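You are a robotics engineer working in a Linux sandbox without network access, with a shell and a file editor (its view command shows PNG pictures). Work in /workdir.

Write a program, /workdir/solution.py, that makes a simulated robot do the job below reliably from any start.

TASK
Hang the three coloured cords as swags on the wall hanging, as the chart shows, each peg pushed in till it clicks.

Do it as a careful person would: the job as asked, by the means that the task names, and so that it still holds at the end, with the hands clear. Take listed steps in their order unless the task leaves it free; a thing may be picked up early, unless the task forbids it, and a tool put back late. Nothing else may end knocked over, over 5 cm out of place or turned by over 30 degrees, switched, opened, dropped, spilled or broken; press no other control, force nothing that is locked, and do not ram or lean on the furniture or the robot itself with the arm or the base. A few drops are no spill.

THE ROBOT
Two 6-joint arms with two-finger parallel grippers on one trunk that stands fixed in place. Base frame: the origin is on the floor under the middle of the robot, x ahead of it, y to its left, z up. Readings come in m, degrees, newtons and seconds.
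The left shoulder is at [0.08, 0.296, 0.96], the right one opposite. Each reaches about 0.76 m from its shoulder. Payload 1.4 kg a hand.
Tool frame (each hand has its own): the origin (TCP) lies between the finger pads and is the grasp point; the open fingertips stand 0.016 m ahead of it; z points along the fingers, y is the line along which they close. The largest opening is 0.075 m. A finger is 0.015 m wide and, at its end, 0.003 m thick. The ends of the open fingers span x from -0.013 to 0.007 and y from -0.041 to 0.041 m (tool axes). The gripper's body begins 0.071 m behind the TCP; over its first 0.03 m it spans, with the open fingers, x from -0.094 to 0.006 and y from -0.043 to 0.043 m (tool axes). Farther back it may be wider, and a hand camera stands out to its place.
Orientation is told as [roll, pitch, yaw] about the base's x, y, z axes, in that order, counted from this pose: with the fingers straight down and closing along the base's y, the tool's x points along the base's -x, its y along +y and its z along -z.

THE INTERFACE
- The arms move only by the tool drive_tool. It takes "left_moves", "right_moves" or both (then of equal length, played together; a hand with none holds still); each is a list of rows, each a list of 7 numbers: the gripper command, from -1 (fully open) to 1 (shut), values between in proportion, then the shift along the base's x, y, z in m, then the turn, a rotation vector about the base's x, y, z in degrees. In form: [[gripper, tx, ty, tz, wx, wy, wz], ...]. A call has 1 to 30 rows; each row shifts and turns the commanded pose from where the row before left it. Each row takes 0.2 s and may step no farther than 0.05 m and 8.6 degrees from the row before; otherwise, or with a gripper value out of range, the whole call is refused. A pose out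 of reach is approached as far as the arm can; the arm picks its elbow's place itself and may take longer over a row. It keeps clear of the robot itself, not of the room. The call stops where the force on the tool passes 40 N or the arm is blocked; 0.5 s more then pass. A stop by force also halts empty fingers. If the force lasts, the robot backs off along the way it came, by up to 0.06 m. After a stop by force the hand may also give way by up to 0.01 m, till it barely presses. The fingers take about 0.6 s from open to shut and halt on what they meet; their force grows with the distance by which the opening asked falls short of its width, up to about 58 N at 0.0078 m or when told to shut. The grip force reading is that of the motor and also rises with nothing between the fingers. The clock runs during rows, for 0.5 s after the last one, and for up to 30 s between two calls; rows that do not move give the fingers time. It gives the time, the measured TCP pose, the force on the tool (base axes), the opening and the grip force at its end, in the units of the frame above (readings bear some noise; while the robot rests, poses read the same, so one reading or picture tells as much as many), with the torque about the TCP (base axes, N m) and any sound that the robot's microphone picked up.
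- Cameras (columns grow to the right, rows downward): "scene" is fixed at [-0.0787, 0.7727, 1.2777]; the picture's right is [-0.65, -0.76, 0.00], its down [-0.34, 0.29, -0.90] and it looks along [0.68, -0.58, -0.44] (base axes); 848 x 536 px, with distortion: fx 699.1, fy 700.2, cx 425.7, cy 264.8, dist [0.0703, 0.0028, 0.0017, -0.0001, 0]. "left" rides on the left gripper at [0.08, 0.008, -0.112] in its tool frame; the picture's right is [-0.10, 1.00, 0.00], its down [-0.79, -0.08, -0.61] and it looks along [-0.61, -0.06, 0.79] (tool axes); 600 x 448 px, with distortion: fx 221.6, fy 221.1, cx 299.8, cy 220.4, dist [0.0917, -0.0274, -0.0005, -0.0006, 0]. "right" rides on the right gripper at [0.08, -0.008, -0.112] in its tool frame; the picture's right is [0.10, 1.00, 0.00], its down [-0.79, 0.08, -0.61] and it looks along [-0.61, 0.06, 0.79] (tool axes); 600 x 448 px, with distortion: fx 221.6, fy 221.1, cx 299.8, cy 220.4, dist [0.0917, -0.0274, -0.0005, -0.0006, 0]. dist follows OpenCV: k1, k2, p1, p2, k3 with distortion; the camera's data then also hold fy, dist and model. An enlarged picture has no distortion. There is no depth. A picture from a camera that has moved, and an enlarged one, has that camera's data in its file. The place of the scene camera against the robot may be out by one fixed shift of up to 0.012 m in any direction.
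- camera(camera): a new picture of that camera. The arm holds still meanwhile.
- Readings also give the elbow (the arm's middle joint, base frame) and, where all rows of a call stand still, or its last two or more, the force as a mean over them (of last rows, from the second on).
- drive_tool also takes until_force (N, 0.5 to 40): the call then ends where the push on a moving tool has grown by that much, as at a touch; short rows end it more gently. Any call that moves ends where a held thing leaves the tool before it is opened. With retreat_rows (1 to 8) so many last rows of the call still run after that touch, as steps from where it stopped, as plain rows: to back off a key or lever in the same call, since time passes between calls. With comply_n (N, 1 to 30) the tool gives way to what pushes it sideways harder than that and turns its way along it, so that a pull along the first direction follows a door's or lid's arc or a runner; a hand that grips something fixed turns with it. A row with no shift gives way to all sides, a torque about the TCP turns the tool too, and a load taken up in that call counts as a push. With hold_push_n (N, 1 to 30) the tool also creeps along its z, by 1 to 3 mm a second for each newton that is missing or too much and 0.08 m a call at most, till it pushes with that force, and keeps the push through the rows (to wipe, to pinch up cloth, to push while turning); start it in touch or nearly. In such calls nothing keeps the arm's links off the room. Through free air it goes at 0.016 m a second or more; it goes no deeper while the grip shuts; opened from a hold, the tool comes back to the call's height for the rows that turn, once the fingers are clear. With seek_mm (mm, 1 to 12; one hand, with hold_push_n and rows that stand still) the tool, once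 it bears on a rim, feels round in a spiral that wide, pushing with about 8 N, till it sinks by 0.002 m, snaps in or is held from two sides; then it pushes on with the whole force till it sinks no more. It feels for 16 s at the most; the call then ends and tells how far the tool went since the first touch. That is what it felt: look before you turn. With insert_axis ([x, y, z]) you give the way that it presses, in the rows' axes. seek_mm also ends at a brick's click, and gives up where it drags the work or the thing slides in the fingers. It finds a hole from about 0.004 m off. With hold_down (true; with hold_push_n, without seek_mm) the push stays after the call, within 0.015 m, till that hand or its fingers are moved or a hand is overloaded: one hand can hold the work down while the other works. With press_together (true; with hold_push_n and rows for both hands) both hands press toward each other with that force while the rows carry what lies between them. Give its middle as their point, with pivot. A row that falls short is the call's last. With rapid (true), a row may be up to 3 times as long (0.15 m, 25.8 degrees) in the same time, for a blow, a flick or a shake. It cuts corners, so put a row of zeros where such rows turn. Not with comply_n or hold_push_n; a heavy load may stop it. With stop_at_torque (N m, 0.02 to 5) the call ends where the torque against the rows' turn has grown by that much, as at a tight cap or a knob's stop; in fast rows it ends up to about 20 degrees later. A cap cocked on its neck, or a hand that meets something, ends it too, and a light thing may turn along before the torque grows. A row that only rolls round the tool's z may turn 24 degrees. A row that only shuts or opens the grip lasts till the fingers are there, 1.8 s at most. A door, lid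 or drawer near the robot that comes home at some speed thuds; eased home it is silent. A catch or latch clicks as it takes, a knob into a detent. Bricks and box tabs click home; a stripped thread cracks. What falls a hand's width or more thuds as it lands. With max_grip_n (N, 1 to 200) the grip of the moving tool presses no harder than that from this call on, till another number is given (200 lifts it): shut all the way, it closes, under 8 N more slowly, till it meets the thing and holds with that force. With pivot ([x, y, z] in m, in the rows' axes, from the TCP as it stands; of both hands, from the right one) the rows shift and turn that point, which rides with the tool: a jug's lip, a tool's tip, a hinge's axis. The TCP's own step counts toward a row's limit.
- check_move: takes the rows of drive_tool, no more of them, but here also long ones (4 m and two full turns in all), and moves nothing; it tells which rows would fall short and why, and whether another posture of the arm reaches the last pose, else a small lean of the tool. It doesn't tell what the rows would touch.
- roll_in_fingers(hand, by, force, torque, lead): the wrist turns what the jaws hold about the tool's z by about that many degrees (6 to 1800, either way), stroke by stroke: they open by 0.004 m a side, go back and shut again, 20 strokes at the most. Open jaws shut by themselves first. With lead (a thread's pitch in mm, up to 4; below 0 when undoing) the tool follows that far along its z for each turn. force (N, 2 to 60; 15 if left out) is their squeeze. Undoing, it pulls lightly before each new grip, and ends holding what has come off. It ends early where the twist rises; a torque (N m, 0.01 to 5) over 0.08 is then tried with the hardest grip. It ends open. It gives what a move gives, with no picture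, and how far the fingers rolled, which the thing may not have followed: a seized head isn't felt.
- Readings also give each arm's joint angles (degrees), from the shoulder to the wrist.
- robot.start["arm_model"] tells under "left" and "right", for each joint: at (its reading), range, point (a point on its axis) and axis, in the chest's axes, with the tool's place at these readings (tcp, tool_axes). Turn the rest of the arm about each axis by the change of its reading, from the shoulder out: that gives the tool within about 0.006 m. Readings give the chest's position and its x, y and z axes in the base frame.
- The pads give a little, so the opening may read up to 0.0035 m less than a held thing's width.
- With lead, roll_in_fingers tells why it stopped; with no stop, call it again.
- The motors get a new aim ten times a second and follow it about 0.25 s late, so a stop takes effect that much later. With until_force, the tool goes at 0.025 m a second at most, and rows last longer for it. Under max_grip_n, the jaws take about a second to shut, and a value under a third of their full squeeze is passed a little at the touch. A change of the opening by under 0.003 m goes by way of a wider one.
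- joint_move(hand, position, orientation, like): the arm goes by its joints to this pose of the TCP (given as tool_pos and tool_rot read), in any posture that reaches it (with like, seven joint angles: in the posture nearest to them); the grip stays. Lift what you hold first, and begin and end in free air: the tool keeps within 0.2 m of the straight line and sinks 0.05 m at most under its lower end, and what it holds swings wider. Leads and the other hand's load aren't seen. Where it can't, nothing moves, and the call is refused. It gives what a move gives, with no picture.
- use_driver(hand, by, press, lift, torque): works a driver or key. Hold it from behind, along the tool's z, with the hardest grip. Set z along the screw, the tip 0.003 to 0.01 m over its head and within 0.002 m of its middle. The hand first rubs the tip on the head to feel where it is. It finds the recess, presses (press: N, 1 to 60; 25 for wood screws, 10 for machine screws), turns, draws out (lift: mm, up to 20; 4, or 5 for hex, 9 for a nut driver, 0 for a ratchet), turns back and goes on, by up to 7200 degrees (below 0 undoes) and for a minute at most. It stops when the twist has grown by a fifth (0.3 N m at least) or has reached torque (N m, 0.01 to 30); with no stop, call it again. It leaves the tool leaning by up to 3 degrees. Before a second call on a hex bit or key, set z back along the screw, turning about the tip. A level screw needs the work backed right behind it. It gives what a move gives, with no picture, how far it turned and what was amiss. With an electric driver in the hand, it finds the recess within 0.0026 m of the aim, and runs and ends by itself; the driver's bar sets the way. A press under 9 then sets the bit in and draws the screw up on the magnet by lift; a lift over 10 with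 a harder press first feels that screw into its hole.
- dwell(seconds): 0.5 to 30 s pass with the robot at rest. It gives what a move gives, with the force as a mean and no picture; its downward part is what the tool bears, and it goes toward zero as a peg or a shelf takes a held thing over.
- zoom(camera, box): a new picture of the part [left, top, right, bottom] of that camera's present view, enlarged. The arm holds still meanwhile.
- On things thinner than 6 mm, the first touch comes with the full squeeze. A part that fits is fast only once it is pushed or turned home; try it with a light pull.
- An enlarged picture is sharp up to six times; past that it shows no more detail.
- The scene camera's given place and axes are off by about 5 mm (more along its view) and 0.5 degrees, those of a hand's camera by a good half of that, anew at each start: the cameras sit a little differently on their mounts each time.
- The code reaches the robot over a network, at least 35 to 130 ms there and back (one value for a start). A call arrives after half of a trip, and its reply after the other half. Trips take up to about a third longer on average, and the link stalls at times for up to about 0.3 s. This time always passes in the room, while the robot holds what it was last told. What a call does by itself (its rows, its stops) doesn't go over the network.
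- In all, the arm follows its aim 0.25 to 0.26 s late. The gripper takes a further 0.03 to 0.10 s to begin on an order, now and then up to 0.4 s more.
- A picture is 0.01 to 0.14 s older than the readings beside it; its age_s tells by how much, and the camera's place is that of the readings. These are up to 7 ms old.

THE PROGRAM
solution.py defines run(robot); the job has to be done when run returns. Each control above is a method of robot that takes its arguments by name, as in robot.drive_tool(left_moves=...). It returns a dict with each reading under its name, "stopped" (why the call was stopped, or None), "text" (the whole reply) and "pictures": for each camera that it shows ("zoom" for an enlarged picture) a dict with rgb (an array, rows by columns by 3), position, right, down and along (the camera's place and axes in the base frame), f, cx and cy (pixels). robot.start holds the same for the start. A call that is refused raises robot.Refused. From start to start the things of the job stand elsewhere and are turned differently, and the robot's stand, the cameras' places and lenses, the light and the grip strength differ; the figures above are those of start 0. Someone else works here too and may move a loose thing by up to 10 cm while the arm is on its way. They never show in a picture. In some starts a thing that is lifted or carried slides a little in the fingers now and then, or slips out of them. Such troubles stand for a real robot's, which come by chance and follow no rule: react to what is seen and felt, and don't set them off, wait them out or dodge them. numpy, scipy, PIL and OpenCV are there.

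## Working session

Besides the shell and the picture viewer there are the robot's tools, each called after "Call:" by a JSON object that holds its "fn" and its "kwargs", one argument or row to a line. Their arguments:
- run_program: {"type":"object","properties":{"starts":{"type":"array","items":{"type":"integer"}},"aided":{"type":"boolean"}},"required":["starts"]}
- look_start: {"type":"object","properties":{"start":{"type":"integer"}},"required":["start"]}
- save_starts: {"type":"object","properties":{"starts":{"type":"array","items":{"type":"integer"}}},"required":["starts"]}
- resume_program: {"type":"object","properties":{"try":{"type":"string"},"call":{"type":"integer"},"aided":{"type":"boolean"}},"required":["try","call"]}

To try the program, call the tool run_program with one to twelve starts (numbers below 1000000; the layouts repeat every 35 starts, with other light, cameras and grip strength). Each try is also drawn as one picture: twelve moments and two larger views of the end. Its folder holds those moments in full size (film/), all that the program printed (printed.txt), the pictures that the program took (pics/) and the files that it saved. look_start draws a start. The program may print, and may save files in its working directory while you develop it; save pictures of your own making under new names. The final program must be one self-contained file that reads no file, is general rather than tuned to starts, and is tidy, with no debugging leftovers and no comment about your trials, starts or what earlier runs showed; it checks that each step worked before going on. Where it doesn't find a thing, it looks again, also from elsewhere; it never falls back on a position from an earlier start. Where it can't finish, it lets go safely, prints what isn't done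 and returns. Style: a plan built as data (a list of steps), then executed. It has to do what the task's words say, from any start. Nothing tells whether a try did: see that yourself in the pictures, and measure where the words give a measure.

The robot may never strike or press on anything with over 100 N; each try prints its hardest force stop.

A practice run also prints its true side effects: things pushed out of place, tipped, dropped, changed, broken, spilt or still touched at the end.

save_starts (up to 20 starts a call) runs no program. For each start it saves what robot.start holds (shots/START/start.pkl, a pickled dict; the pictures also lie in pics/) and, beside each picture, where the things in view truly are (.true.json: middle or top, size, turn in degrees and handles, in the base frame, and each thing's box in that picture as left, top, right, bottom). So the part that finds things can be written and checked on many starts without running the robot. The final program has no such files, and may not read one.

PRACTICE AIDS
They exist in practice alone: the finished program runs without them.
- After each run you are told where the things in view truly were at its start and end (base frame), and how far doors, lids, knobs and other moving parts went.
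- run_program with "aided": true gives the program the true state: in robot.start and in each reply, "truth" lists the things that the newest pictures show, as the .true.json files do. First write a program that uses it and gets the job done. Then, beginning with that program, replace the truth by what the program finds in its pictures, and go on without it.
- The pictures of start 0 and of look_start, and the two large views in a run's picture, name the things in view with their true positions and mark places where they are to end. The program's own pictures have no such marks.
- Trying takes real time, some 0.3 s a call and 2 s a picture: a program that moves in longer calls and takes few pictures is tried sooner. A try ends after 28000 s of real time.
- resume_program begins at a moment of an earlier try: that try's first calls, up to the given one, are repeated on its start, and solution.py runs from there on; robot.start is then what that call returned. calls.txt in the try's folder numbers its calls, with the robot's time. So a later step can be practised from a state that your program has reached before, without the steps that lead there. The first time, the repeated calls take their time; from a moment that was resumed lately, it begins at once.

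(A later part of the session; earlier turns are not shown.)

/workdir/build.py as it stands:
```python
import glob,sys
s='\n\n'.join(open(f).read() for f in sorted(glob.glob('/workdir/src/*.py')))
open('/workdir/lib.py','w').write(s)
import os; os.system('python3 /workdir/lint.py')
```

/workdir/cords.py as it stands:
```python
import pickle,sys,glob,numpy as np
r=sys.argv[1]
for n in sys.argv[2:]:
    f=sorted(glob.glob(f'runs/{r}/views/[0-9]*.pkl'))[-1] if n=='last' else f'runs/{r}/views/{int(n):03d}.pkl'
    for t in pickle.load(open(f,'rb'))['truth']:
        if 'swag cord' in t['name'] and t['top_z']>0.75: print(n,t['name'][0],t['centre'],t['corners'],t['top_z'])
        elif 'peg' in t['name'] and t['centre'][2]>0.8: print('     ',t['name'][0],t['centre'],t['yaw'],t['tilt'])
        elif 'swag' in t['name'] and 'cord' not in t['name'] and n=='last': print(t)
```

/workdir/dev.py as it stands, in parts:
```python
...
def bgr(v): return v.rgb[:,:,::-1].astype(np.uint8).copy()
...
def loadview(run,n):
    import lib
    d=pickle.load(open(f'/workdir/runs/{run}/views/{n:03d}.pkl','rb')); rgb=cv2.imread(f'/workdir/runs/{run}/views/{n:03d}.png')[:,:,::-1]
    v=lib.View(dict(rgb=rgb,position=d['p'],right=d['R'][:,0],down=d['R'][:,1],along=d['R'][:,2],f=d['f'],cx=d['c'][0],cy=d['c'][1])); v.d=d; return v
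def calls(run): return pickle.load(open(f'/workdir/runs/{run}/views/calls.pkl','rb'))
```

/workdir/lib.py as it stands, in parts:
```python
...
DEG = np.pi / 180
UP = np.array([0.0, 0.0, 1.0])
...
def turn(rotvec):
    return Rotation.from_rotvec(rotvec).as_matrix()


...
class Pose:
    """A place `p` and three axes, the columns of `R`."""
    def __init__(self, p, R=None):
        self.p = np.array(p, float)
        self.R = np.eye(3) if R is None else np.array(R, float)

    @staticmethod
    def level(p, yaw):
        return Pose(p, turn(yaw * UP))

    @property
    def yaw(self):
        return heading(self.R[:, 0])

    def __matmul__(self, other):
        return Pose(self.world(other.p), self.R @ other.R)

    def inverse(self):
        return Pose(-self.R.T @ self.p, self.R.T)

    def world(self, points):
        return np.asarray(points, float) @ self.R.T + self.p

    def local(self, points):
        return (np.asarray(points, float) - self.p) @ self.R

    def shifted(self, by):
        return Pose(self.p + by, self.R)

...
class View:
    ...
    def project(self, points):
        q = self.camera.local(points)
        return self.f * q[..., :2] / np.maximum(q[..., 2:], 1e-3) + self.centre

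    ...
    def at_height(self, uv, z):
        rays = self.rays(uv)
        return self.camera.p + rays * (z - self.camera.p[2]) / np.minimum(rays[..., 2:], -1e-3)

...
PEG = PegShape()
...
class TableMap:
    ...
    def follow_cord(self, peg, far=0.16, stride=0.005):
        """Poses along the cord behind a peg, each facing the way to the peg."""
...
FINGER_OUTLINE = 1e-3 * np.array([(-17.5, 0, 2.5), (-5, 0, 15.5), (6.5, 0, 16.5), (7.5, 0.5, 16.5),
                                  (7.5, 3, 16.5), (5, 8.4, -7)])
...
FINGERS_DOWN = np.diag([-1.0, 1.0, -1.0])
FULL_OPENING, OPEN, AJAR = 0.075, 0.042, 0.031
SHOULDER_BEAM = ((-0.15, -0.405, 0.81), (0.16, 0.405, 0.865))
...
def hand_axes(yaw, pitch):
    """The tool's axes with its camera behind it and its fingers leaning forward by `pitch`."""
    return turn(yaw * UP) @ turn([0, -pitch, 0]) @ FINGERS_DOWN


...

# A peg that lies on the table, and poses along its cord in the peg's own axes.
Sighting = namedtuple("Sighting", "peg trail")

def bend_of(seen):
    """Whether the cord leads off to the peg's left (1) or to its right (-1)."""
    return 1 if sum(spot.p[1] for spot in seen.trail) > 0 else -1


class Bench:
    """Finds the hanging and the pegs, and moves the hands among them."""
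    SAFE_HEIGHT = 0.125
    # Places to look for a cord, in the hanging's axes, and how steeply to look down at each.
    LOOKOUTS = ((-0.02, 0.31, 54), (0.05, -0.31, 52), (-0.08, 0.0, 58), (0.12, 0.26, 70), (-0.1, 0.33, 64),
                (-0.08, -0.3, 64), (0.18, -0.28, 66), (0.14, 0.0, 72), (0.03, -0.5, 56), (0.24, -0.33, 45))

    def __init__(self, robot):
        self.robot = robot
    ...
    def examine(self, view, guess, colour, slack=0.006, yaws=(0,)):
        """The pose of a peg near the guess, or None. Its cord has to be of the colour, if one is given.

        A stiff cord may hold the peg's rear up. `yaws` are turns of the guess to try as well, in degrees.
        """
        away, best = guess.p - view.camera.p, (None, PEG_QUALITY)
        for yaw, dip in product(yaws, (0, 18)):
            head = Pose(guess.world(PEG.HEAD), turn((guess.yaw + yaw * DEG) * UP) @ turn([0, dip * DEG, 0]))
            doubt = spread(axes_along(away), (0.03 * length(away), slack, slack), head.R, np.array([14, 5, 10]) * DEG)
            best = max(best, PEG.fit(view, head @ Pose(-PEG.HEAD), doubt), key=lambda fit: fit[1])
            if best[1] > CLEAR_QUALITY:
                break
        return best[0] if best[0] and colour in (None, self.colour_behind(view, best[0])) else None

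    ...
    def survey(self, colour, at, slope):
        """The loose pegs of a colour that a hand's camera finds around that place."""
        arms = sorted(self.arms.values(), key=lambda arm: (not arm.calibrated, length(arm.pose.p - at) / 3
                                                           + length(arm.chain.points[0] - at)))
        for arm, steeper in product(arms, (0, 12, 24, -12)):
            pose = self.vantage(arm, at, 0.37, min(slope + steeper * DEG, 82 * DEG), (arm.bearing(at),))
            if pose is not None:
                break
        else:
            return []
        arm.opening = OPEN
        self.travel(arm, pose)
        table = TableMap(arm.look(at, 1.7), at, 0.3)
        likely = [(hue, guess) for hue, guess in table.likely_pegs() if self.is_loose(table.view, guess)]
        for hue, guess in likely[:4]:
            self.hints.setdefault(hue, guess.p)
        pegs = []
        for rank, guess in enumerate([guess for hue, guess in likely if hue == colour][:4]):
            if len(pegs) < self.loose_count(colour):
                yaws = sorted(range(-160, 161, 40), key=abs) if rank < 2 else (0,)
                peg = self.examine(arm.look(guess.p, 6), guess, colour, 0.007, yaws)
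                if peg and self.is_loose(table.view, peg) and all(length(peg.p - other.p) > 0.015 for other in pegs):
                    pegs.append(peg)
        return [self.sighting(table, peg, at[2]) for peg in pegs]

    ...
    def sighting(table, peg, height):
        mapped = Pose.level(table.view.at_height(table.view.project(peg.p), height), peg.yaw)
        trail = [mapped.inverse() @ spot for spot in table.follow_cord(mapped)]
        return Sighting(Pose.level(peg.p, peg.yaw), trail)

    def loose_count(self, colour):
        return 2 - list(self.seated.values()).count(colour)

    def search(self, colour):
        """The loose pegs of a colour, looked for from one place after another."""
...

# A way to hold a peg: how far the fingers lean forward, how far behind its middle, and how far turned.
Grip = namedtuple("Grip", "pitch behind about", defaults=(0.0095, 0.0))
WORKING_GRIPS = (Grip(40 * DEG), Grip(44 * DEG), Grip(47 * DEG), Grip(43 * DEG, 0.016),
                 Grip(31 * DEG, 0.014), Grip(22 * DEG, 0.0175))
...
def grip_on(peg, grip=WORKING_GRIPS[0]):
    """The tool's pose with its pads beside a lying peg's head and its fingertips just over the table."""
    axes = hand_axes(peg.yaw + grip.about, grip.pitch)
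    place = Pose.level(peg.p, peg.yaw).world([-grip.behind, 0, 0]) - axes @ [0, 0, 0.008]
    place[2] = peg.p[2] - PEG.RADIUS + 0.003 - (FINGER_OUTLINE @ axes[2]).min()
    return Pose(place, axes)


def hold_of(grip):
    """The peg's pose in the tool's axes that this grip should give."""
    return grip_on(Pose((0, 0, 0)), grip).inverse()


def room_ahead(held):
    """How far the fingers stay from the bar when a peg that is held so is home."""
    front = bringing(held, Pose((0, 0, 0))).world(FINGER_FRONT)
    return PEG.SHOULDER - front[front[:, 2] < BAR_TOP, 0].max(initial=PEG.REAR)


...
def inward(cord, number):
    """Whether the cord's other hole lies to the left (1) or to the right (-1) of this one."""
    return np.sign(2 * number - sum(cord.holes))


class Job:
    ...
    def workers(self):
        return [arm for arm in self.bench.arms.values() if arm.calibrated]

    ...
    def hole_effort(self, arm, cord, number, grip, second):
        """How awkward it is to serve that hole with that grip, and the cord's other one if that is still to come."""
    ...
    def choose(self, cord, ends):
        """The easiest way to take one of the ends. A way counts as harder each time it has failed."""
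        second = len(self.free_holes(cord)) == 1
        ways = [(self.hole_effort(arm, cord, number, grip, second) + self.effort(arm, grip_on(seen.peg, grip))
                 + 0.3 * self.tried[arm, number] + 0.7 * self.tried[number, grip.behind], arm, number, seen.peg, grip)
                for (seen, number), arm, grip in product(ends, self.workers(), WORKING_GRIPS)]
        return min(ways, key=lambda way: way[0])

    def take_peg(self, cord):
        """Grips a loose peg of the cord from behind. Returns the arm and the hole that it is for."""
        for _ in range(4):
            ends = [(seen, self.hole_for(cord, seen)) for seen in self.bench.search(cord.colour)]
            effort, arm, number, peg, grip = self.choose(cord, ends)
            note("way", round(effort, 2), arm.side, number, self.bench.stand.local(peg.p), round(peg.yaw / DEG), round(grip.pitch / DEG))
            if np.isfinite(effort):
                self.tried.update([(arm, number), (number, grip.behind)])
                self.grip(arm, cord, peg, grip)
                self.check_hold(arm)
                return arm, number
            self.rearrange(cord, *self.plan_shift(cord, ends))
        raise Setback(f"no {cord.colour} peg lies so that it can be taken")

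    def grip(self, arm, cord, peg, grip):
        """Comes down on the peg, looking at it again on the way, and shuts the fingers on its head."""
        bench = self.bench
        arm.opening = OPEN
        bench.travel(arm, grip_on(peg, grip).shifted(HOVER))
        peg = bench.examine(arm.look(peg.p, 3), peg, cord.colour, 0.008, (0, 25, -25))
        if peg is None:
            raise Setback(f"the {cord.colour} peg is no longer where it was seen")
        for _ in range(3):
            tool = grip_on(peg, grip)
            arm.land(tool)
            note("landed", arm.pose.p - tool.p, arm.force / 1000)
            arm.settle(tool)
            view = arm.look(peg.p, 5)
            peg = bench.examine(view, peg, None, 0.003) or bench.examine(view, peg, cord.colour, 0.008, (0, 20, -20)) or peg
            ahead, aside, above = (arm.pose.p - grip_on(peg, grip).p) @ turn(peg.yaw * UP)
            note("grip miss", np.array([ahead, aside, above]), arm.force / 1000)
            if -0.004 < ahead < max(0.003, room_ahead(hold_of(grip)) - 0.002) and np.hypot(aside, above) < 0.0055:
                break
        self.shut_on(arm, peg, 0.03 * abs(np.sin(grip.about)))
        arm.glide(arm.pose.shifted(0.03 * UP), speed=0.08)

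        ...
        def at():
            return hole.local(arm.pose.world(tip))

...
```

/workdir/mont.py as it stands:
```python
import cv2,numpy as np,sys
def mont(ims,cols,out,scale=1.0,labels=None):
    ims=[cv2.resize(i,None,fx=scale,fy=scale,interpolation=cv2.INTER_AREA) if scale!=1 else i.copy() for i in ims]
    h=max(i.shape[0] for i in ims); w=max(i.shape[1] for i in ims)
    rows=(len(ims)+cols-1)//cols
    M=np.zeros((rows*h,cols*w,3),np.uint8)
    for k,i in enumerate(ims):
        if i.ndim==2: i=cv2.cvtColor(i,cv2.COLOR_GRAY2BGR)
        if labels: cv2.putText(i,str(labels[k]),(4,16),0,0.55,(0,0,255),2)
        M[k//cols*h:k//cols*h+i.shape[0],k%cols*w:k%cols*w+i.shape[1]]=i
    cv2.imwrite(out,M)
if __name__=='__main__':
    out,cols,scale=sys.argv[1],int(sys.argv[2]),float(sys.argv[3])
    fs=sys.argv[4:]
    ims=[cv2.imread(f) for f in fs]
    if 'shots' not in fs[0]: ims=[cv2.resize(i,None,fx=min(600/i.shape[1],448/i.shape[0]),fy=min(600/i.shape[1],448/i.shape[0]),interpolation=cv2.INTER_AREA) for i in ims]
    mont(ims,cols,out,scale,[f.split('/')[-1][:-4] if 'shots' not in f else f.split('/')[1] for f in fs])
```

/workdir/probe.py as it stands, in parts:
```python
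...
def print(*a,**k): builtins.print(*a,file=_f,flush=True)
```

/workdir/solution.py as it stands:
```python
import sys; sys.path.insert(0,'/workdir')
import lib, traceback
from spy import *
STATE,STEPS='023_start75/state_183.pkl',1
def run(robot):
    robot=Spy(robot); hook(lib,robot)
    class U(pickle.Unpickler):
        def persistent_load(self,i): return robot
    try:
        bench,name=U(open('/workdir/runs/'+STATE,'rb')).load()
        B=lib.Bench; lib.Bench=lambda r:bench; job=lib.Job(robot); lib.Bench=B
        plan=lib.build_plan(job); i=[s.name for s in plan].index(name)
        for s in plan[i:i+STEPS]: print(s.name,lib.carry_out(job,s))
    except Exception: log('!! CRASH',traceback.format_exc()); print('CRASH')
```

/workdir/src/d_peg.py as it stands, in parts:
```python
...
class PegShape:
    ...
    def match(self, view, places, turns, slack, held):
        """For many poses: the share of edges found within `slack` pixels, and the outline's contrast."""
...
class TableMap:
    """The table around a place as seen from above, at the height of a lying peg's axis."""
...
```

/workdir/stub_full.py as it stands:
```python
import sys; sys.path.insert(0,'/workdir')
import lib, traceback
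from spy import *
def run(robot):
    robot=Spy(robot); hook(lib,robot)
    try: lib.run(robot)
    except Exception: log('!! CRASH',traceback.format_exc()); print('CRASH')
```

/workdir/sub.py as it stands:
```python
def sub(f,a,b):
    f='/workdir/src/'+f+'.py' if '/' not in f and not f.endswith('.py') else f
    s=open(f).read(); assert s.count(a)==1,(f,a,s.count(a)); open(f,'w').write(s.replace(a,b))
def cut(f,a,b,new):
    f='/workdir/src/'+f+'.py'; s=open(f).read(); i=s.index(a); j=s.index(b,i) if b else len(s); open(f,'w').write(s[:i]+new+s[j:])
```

```bash
cd /workdir && grep -v "likeness\|likely\| peg (" runs/024_start75/log.txt | sed 's/, / /g; s/truth.*//' | cut -c1-150 | head -60;  python3 cords.py 024_start75 last | head -6; python3 cords.py 023_start75 $(ls runs/023_start75/views/1*.pkl | head -1 | sed 's/.*\///; s/.pkl//') 185; sed -n '/second end of the orange/,/first end of the green/p' runs/023_start75/log.txt | grep "way\|held\| peg" | sed 's/, / /g' | cut -c1-150
```

```text
===== hang the second end of the green cord 0
   3 266s way 1.15 right 5 [-94.9 -80.6 -95.3] 92 22
   7 276s landed [-1.1 1.2 4.2] [-0.4 -0.4 0.0]
   10 278s grip miss [7.1 2.6 -0.1] [-0.3 0.0 0.9]
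   12 282s landed [-0.1 2.0 4.9] [0.6 -0.2 -0.2]
   15 284s grip miss [3.6 1.9 1.2] [0.3 0.6 -0.9]
   17 288s landed [0.4 1.3 5.0] [0.3 -0.1 0.8]
   19 289s grip miss [13.7 7.6 0.8] [-0.1 -0.2 0.6]
22 held ([377.9 -56.8 752.3] [69.5 1.4]) moved [-1.4 0.1 0.2] [-1.4 0.1 -7.2] q 0.73 green 
   !! PRINT 22 hang the second end of the green cord: the peg sits too deep in the fingers
   29 302s way inf left 5 [-89.9 -103.5 -95.2] 100 40
   29 302s shift right 5 [-89.9 -103.5 -95.2] 100 [-112.0 -69.0 -94.5] 44 [0.0 0.0 0.0] 0 0
   33 311s landed [-1.5 0.4 4.1] [-0.5 -0.2 0.1]
   35 312s grip miss [1.1 -2.1 -0.9] [0.2 0.6 0.3]
   45 330s way 2.28 right 5 [-98.0 -92.8 -94.9] 92 22
   49 338s landed [-0.1 0.6 4.5] [-0.1 -0.7 0.7]
   52 341s grip miss [7.4 8.1 1.6] [0.2 -0.2 0.5]
   54 345s landed [-1.0 1.2 3.9] [-0.1 0.7 0.9]
   57 347s grip miss [12.9 6.1 1.4] [0.9 0.9 0.1]
   59 351s landed [-1.9 1.1 5.1] [-1.0 1.0 1.2]
   62 354s grip miss [0.9 0.8 1.3] [-0.8 0.3 1.0]
   !! PRINT 63 hang the second end of the green cord: the fingers did not get the peg
   68 361s way inf left 5 [-90.2 -125.1 -94.8] 104 40
   68 361s shift right 5 [-90.2 -125.1 -94.8] 104 [-112.0 -69.0 -94.5] 44 [0.0 0.0 0.0] 0 0
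   72 371s landed [-2.2 -3.0 4.7] [-0.8 -0.1 1.4]
   75 373s grip miss [-6.2 9.6 2.6] [0.2 -1.1 2.0]
   77 378s landed [0.1 -5.4 8.2] [-0.5 -1.4 1.7]
   80 380s grip miss [-9.8 11.1 1.5] [-1.1 -2.3 1.8]
   82 385s landed [1.3 -12.2 9.6] [0.8 -2.4 2.9]
   85 387s grip miss [-10.6 7.1 5.5] [0.1 -5.1 4.7]
   !! PRINT 86 hang the second end of the green cord: the fingers did not get the peg
   92 397s way 3.32 right 5 [-64.8 -80.0 -97.3] 87 22
   96 410s landed [-1.9 -3.4 4.5] [0.6 -0.8 0.4]
   99 413s grip miss [0.7 -1.4 -0.4] [-0.3 -0.7 0.7]
102 held ([401.1 -21.8 754.7] [88.2 2.9]) moved [7.7 0.4 1.6] [2.5 -2.1 2.6] q 0.44 green 
102 held ([401.4 -20.8 753.9] [87.9 2.7]) moved [8.8 0.2 0.9] [2.2 -1.9 2.2] q 0.44 green 
   !! PRINT 102 hang the second end of the green cord: the peg does not show between the fingers
   109 425s way inf left 5 [-72.0 -89.4 -95.9] 82 40
   109 425s shift right 5 [-72.0 -89.4 -95.9] 82 [-92.0 -69.0 -94.5] 44 [0.0 0.0 0.0] 20 0
   113 435s landed [-2.7 -3.0 3.8] [-0.6 -1.1 1.1]
   116 437s grip miss [0.3 -0.9 -0.5] [-0.2 -1.4 0.5]
   126 452s way 2.28 right 5 [-101.6 -88.8 -95.9] 117 31
   130 460s landed [-3.2 -3.3 4.4] [0.1 -0.1 0.5]
   133 462s grip miss [0.9 -1.4 -0.4] [-0.2 0.0 0.3]
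136 held ([365.8 -38.6 754.5] [115.7 2.1]) moved [1.7 -0.1 0.3] [-7.5 -0.9 1.5] q 0.47 green 
141 held ([430.2 27.7 809.0] [-0.8 1.0]) moved [-0.6 -0.1 1.1] [2.7 -0.8 0.3] q 0.59 green 
   142 477s hole [-0.0 -1.1 -2.3]
   152 489s feed [-16.8 -5.5 -0.0] [-13.0 -2.6 4.1] [-10.1 -1.1 1.7] [-6.9 0.1 0.5] [-4.0 -0.3 0.3] [-2.1 0.1 -0.1] [2.0 -0.3 0.4] [4.6 -0.6 -0.2] [6.
   !! 157 drive_tool ['heard: snap']
   159 502s push 3 8.5  5 10.0  7 14.8  9 17.5  11 22.8 * 13 23.8 * relaxed [17.5 2.5 0.2]
last o [0.393, 0.143, 0.826] [[0.434, 0.214, 0.825], [0.412, 0.207, 0.823], [0.382, 0.096, 0.823], [0.434, 0.082, 0.825]] 0.832
      o [0.457, 0.082, 0.825] 90.0 90
      o [0.457, 0.214, 0.825] -90.0 90
last g [0.398, -0.027, 0.827] [[0.397, 0.036, 0.814], [0.378, 0.027, 0.819], [0.419, -0.09, 0.824], [0.434, -0.094, 0.825]] 0.848
      g [0.42, 0.037, 0.815] 167.0 91
{'name': 'swag chart', 'centre': [0.742, 0.096, 0.822], 'size': [0.32, 0.158, 0.205], 'yaw': -82.0, 'tilt': 0, 'foot_top_z': [0.72, 0.925]}
100 o [0.393, 0.143, 0.826] [[0.434, 0.214, 0.825], [0.412, 0.207, 0.823], [0.382, 0.096, 0.823], [0.434, 0.082, 0.825]] 0.832
      o [0.457, 0.082, 0.825] 90.0 90
      o [0.457, 0.214, 0.825] -90.0 90
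100 g [0.57, -0.127, 0.735] [[0.581, -0.097, 0.729], [0.549, -0.159, 0.729], [0.559, -0.17, 0.73], [0.61, -0.104, 0.73]] 0.754
185 o [0.393, 0.143, 0.826] [[0.434, 0.214, 0.825], [0.412, 0.207, 0.823], [0.382, 0.096, 0.823], [0.434, 0.082, 0.825]] 0.832
      o [0.457, 0.082, 0.825] 90.0 90
      o [0.457, 0.214, 0.825] -90.0 90
185 g [0.396, -0.067, 0.792] [[0.41, -0.044, 0.799], [0.37, -0.044, 0.74], [0.419, -0.092, 0.822], [0.434, -0.094, 0.825]] 0.825
      g [0.457, -0.094, 0.825] -90.0 90
61 peg ([378.6 134.1 729.1] [-84.6 -0.5]) moved [0.3 -1.5 1.9] [0.1 0.5 -4.6] q 0.83 orange truth o [5.6 -7.9 -0.9] 96.0 90
   61 92s way 0.57 left 4 [-95.0 81.5 -92.6] -85 40
63 peg ([384.4 133.2 727.4] [-84.7 0.5]) moved [1.4 5.7 -1.7] [-0.2 -0.5 -0.1] q 0.85 orange truth o [11.4 -8.8 -2.6] 96.0 90
68 peg ([385.0 133.1 726.7] [-84.8 0.7]) moved [0.2 0.6 -0.8] [-0.3 -0.2 -0.1] q 0.76 orange truth o [12.0 -8.9 -3.3] 96.0 90
71 held ([382.4 134.3 752.9] [-84.8 0.5]) moved [-0.9 0.2 0.3] [-0.3 0.0 -0.0] q 0.76 orange truth o [12.4 -7.7 -3.1] 96.0 90
74 held ([433.2 74.3 806.0] [-1.2 0.1]) moved [0.0 0.1 -0.7] [0.0 0.0 -0.3] q 0.68 orange truth o [10.2 -10.7 -3.0] 180.0 90
```

```bash
cd /workdir && cat > tails.py <<'EOF'
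import re,glob,sys,numpy as np
for f in sorted(glob.glob('runs/*/log.txt')):
    if int(f[5:8])<int(sys.argv[1]): continue
    out=[];cur=None
    for l in open(f):
        m=re.match(r'===== hang the (\w+) end of the (\w)',l)
        if m: cur=(m[1],m[2]); got=False; ty=None
        m=re.search(r'^\d+ peg .* q ([\d.]+) .* truth \w \[.*\] ([-\d.]+) (\d+)',l)
        if m and float(m[1])>0.55: ty=float(m[2])
        m=re.search(r'way (\S+) (\w+) (\d) \[(.*)\] (-?\d+) (\d+)',l)
        if m and cur[0]=='second' and not got:
            got=True; p=eval(m[4]); out.append(f"{cur[1]}{m[3]} ({p[0]:.0f},{p[1]:.0f}) {m[5]:>4}"+(f" roll? {((ty-int(m[5])+180)%360-180):.0f}" if ty is not None and abs((ty-int(m[5])+180)%360-180)>8 else ''))
    print(f[5:-8].ljust(14),' | '.join(o.ljust(20) for o in out))
EOF
python3 tails.py 14
```

```text
014_start0     o4 (-94,69)  -58     | g5 (-101,-66)   64   | y7 (-99,2)  -24     
014_start10    o1 (47,375)   80     | g5 (95,-255)   77    | y7 (34,-362)   73   
014_start27    o4 (-85,60)  -62     | g5 (-80,-63)   55    | y7 (-106,-21)  -27  
014_start28    o4 (-89,65)  -60     | g5 (-104,-63)   71   | y2 (-104,3)   26    
014_start34    o4 (-92,64)  -58     | g5 (-99,-76)   59    | y2 (-112,-10)   27  
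014_start5     o4 (-89,60)  -62     | g5 (-99,-86)   96 roll? 11 | y7 (-127,-4)  -30   
015_start35    o4 (-84,52)  -58     | g5 (-81,-55)   55    | y7 (-9,-315)  -62   
015_start36    o4 (-79,59)  -54     | g5 (-68,-43)   52    | y7 (-107,2)  -29    
015_start37    o1 (-82,131)   59    | g5 (-86,-52)   58    | y7 (-101,-10)  -26  
015_start38    o4 (-105,67)  -62    | g5 (-98,-72)   55    | y7 (-101,1)  -25    
015_start39    o4 (-94,66)  -54     | g5 (-78,-55)   51    | y2 (-88,6)   21     
015_start40    o4 (-88,54)  -56     | g5 (-104,-79)   91 roll? 20 | y2 (-110,-0)   28   
015_start41    o4 (-84,54)  -53     | g5 (-94,-58)   64    | y2 (-101,0)   27    
015_start42    o4 (-80,46)  -57     | g5 (-80,-44)   61    | y2 (-98,1)   20     
017_start10    
018_start43    
018_start46    
018_start47    
018_start48    
018_start49    
018_start50    
018_start51    
018_start52    
018_start70    
018_start75    
019_start70    o4 (-80,60)  -53     | g5 (-76,-58)   46    | y2 (-95,3)   20     
019_start75    o4 (-78,62)  -51     | g5 (-102,-80)   83 roll? 20 | y2 (-43,-65)   55 roll? 175
020_start43    o4 (-98,68)  -62     | g5 (-71,-43)   63    | y2 (-100,-5)   24   
020_start46    o4 (-87,53)  -58     | g5 (-99,-73)   56    | y7 (-117,-12)  -27  
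020_start47    o4 (-88,62)  -56     | g5 (-83,-51)   51    | y7 (-109,-2)  -21   
020_start48    o4 (-85,53)  -59     | g5 (-92,-67)   53    | y7 (-103,3)  -25    
020_start49    o1 (-92,117)   59    | g5 (-83,-61)   51    | y2 (-120,-28)   22  
020_start75    o4 (-98,84)  -87 roll? -179 | g5 (-103,-79)   95   | y2 (-119,-23)   23  
022_start120   o4 (-82,65)  -46     | g5 (-82,-96)   68 roll? 42 | y2 (-102,-7)   14   
022_start156   o4 (-94,64)  -59     | g5 (-77,-49)   53    | y7 (-107,-4)  -30   
022_start192   o4 (-81,49)  -59     | g5 (-82,-52)   59    | y2 (-101,1)   17    
022_start228   o4 (-77,46)  -54     | g5 (-102,-70)   62   | y7 (-98,-7)  -29    
022_start264   o1 (-88,132)   61    | g5 (-101,-79)   59   | y7 (-106,-5)  -29   
022_start301   o4 (-85,58)  -54     | g5 (-86,-57)   51    | y2 (-101,8)   31    
022_start337   o4 (-93,68)  -53     | g5 (-87,-60)   59    | y7 (-102,-14)  -25  
022_start373   o4 (-81,50)  -57     | g5 (-84,-64)   50   
023_start373   o4 (-86,51)  -61     | g5 (-79,-47)   50    | y2 (-124,-18)   14  
023_start75    o4 (-95,82)  -85 roll? -179 | g5 (-96,-80)   92 roll? 21 | y2 (-117,9)   56 roll? -179
024_start75    g5 (-95,-81)   92 roll? 21
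```

```bash
cd /workdir && sed -n '/first end of the orange/,/way/p' runs/023_start75/log.txt | sed 's/, / /g' | cut -c1-150; cat > /tmp/t.py <<'EOF'
import sys; sys.path.insert(0,'/workdir')
from dev import *; import lib
run='023_start75'
C=calls(run); k=[i for i,c in enumerate(C) if c[0]=='likely'][0]
_,n,(r,corner,N)=C[k]; v=loadview(run,n); mid=corner+[0.3,0.3,0]; T=lib.TableMap(v,mid,0.3); im=bgr(v)
for c in C[k+1:k+3]:
    s=lib.Bench.sighting(T,c[2][0][0],mid[2]); print(lib.bend_of(s),len(s.trail))
    for t in s.trail: cv2.circle(im,tuple(np.rint(v.project((s.peg@t).p)).astype(int).tolist()),1,(255,0,255),-1)
cv2.imwrite('v/m.png',im)
EOF
python3 /tmp/t.py
```

```text
===== hang the first end of the orange cord 20
23 likely [('o' 456 371) ('o' 406 305) ('-' 750 138) ('o' 355 409) ('o' 481 193)]
24 peg ([456.1 370.7 727.8] [-36.5 -0.2]) moved [0.2 -0.5 0.6] [0.7 0.2 -4.5] q 0.84 orange truth o [12.1 -10.3 -2.2] -35.0 90
25 peg ([405.7 303.3 728.7] [-36.5 -0.3]) moved [0.5 -1.7 1.4] [0.4 0.3 -4.5] q 0.84 orange truth o [10.7 -8.7 -1.3] -35.0 90
   25 37s way 0.02 left 1 [-70.9 251.2 -93.1] -36 40
-1 19
-1 8
```

View /workdir/v/m.png

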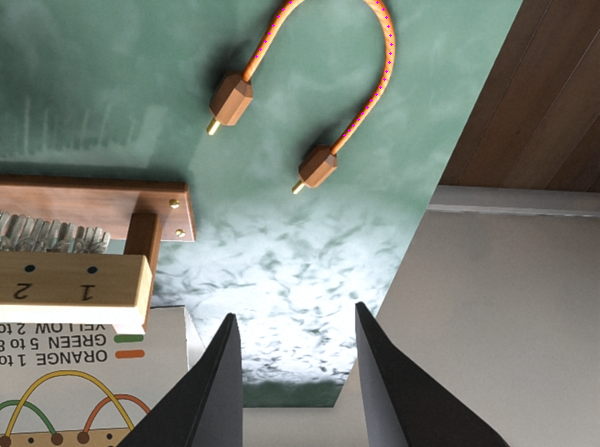

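```bash
cd /workdir && cat > /tmp/e.py <<'EOF'
import sys; sys.path.insert(0,'/workdir')
from sub import *
cut('h_bench','''# A peg that lies on the table, and poses''','''class Bench''','''# A peg that lies on the table, how far its pin points down, poses along its cord in the peg's own axes,
# and whether the cord leads off to its left (1) or to its right (-1).
Sighting = namedtuple("Sighting", "peg dip trail bend")


''')
cut('h_bench','''        return [self.sighting(table, peg, at[2])''','''    def loose_count''','''        return [self.sighting(table, peg, pegs) for peg in pegs]

    @staticmethod
    def sighting(table, peg, both):
        level = Pose.level(peg.p, peg.yaw)
        mapped = Pose(table.view.at_height(table.view.project(peg.p), table.corner[2]), level.R)
        trail = [mapped.inverse() @ spot for spot in table.follow_cord(mapped)]
        aside = sum(spot.p[1] for spot in trail) + 10 * sum(level.local(one.p)[1] for one in both)
        return Sighting(level, peg.dip, trail, 1 if aside > 0 else -1)

''')
sub('h_bench','bend_of(seen)','seen.bend')
sub('i_job','bend_of(seen)','seen.bend')
sub('b_geom','''    def __matmul__''','''    @property
    def dip(self):
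        return -np.arcsin(np.clip(self.R[2, 0], -1, 1))

    def turned(self, roll=0.0, dip=0.0):
        """The pose with its x tipped down by `dip`, and then rolled about its x."""
        return Pose(self.p, self.R @ turn([0, dip, 0]) @ turn([roll, 0, 0]))

    def __matmul__''')
sub('h_bench','''Pose(guess.world(PEG.HEAD), turn((guess.yaw + yaw * DEG) * UP) @ turn([0, dip * DEG, 0]))''','''Pose.level(guess.world(PEG.HEAD), guess.yaw + yaw * DEG).turned(dip=dip * DEG)''')
sub('i_job','''how far behind its middle, and how far turned.
Grip = namedtuple("Grip", "pitch behind about", defaults=(0.0095, 0.0))''','''how far behind its middle,
# how far the hand is turned about the vertical, and how far it is rolled about the peg's axis.
Grip = namedtuple("Grip", "pitch behind about roll", defaults=(0.0095, 0.0, 0.0))''')
cut('i_job','''    axes = hand_axes(peg.yaw + grip.about, grip.pitch)''','''def hold_of''','''    frame = Pose.level(peg.p, peg.yaw).turned(grip.roll, peg.dip if grip.roll else 0.0)
    tool = frame @ Pose([-grip.behind, 0, 0], hand_axes(grip.about, grip.pitch)) @ Pose([0, 0, -0.008])
    lowest = tool.world(FINGER_OUTLINE)[:, 2].min() - abs(tool.R[2, 1]) * NARROW / 2
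    return tool.shifted((peg.p[2] - PEG.RADIUS + 0.003 * (not grip.roll) - lowest) * frame.R[:, 2] / frame.R[2, 2])


''')
sub('g_arm','FULL_OPENING, OPEN, AJAR = 0.075, 0.042, 0.031','FULL_OPENING, OPEN, NARROW, AJAR = 0.075, 0.042, 0.034, 0.031')
cut('i_job','''        ways = [(self.hole_effort(arm, cord, number, grip, second) +''','''    def take_peg''','''        ways = []
        for (seen, number), arm, grip in product(ends, self.workers(), WORKING_GRIPS):
            effort = self.hole_effort(arm, cord, number, grip, second)
            effort += 0.3 * self.tried[arm, number] + 0.7 * self.tried[number, grip.behind]
            peg = seen.peg.turned(dip=seen.dip)
            if seen.dip > 10 * DEG:
                # A cord that props its peg up arches over it, so the hand comes from the other side.
                grip = grip._replace(roll=24 * DEG * inward(cord, number))
            ways.append((effort + self.effort(arm, grip_on(peg, grip)), arm, number, peg, grip))
        return min(ways, key=lambda way: way[0])

''')
sub('i_job','''        bench = self.bench
        arm.opening = OPEN
''','''        bench = self.bench
        arm.opening = NARROW if grip.roll else OPEN
''')
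EOF
python3 /tmp/e.py && python3 build.py; python3 -c "
from lib import *
print([round(room_ahead(hold_of(g))*1000,1) for g in WORKING_GRIPS])
p=Pose((0,0,0)).turned(dip=21*DEG); t=grip_on(p,Grip(40*DEG,roll=-24*DEG)); print((p.turned(-24*DEG).local(t.world(FINGER_OUTLINE))*1000).round(1))"
```

```text
[np.float64(6.5), np.float64(8.3), np.float64(8.6), np.float64(14.4), np.float64(6.5), np.float64(4.7)]
[[  0.4  -0.   19.3]
 [ -0.8   0.    1.3]
 [ -9.    0.   -6.9]
 [ -9.8   0.5  -7.5]
 [ -9.8   3.   -7.5]
 [-23.    8.4  12.1]]
```

Call:
{"fn": "resume_program", "kwargs": {
  "try": "023_start75",
  "call": 183,
  "aided": true
}}

```text
start 75: the program ran to its end; ended at 317 s after 36 calls; force stops 0; side effects: none; picture: runs/025_start75/film.png
truly, at the start (base frame, m): orange swag cord middle [0.362, 0.387, 0.725]; orange cord peg middle [0.444, 0.381, 0.73], turned -125.0 degrees; orange cord peg middle [0.395, 0.312, 0.73], turned -125.0 degrees; green swag cord middle [0.57, -0.127, 0.735]; green cord peg middle [0.629, -0.118, 0.73], turned -128.0 degrees; yellow swag cord middle [0.418, -0.323, 0.724]; yellow cord peg middle [0.471, -0.225, 0.73], turned -66.0 degrees; yellow cord peg middle [0.526, -0.349, 0.73], turned -66.0 degrees; brown kit mailer left front ear middle [0.373, -0.616, 0.721], turned to -0.0 degrees (shut 90.0, open 0.0); brown kit mailer left inner wall middle [0.455, -0.543, 0.721], turned to 0.0 degrees (shut 90.0, open 0.0); brown kit mailer left wall top middle [0.455, -0.575, 0.721], turned to 0.0 degrees (shut 90.0, open 0.0); brown kit mailer left outer wall middle [0.455, -0.607, 0.721], turned to -0.0 degrees (shut 90.0, open 0.0); bead tin middle [0.535, -0.46, 0.73], turned -90.0 degrees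; brown kit mailer front wall middle [0.372, -0.73, 0.721], turned to 0.0 degrees (shut 90.0, open 0.0); brown kit mailer left back ear middle [0.537, -0.616, 0.721], turned to 0.0 degrees (shut 90.0, open 0.0); brown kit mailer middle [0.455, -0.73, 0.721], turned -90.0 degrees
truly, at the end (base frame, m): orange swag cord middle [0.393, 0.143, 0.826]; orange cord peg middle [0.457, 0.082, 0.825], turned 90.0 degrees; orange cord peg middle [0.457, 0.214, 0.825], turned -90.0 degrees; green swag cord middle [0.417, -0.03, 0.826]; green cord peg middle [0.457, 0.038, 0.825], turned -90.0 degrees; green cord peg middle [0.457, -0.094, 0.825], turned -90.0 degrees; yellow swag cord middle [0.418, -0.323, 0.724]; yellow cord peg middle [0.471, -0.225, 0.73], turned -66.0 degrees; yellow cord peg middle [0.526, -0.349, 0.73], turned -66.0 degrees; swag chart middle [0.742, 0.096, 0.822], turned -82.0 degrees
truly, parts that move: brown kit mailer left front ear turns from 90 (shut) to 0 (open) degrees: -0 at the start, -0 to -0 on the way, -0 at the end; brown kit mailer left inner wall turns from 90 (shut) to 0 (open) degrees: 0 at the start, 0 to 0 on the way, 0 at the end; brown kit mailer left wall top turns from 90 (shut) to 0 (open) degrees: 0 at the start, 0 to 0 on the way, 0 at the end; brown kit mailer left outer wall turns from 90 (shut) to 0 (open) degrees: -0 at the start, -0 to -0 on the way, -0 at the end; brown kit mailer front wall turns from 90 (shut) to 0 (open) degrees: 0 at the start, 0 to 0 on the way, 0 at the end; brown kit mailer left back ear turns from 90 (shut) to 0 (open) degrees: 0 at the start, 0 to 0 on the way, 0 at the end
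hang the second end of the green cord True
```

```bash
cd /workdir && grep -v "likeness\|likely" runs/025_start75/log.txt | sed 's/, / /g; s/truth.*//' | cut -c1-130 | tail -14; cp stub_full.py solution.py
```

```text
===== hang the second end of the green cord 0
3 peg ([375.5 -28.0 726.7] [91.8 -20.5]) moved [-3.8 -1.5 -0.6] [6.9 19.7 -35.9] q 0.75 green 
   3 266s way 0.08 right 5 [-95.1 -80.6 -95.1] 92 40
5 peg ([377.4 -30.4 726.1] [91.4 -21.0]) moved [-2.9 -1.8 -3.1] [0.5 21.0 -0.5] q 0.75 green 
   7 275s landed [-1.9 -0.3 3.0] [-0.5 -0.6 0.0]
10 peg ([377.0 -30.5 726.1] [91.3 -21.3]) moved [-0.6 0.4 -2.5] [0.5 21.3 -0.1] q 0.69 green 
   10 278s grip miss [-0.4 1.0 0.4] [-0.8 -0.6 1.0]
13 held ([375.8 -31.5 755.4] [91.3 -21.2]) moved [-0.2 -0.1 0.1] [-0.2 -0.3 -0.2] q 0.63 green 
17 held ([432.0 28.3 807.3] [-0.8 0.3]) moved [-0.4 0.3 0.1] [0.4 0.1 0.6] q 0.6 green 
   18 290s hole [-0.0 -0.6 -2.8]
   27 301s feed [-13.8 -2.6 -0.4] [-9.7 -1.1 2.7] [-7.4 -0.5 0.7] [-4.4 -0.9 -0.5] [-0.4 -0.1 -0.0] [2.8 0.4 0.5] [5.2 -0.2 0.1] [
   !! 32 drive_tool ['heard: snap']
   34 314s push 3 9.6  5 13.6  7 16.8  9 19.4  11 23.3 * 13 24.0 * relaxed [18.6 1.6 -0.3]
```

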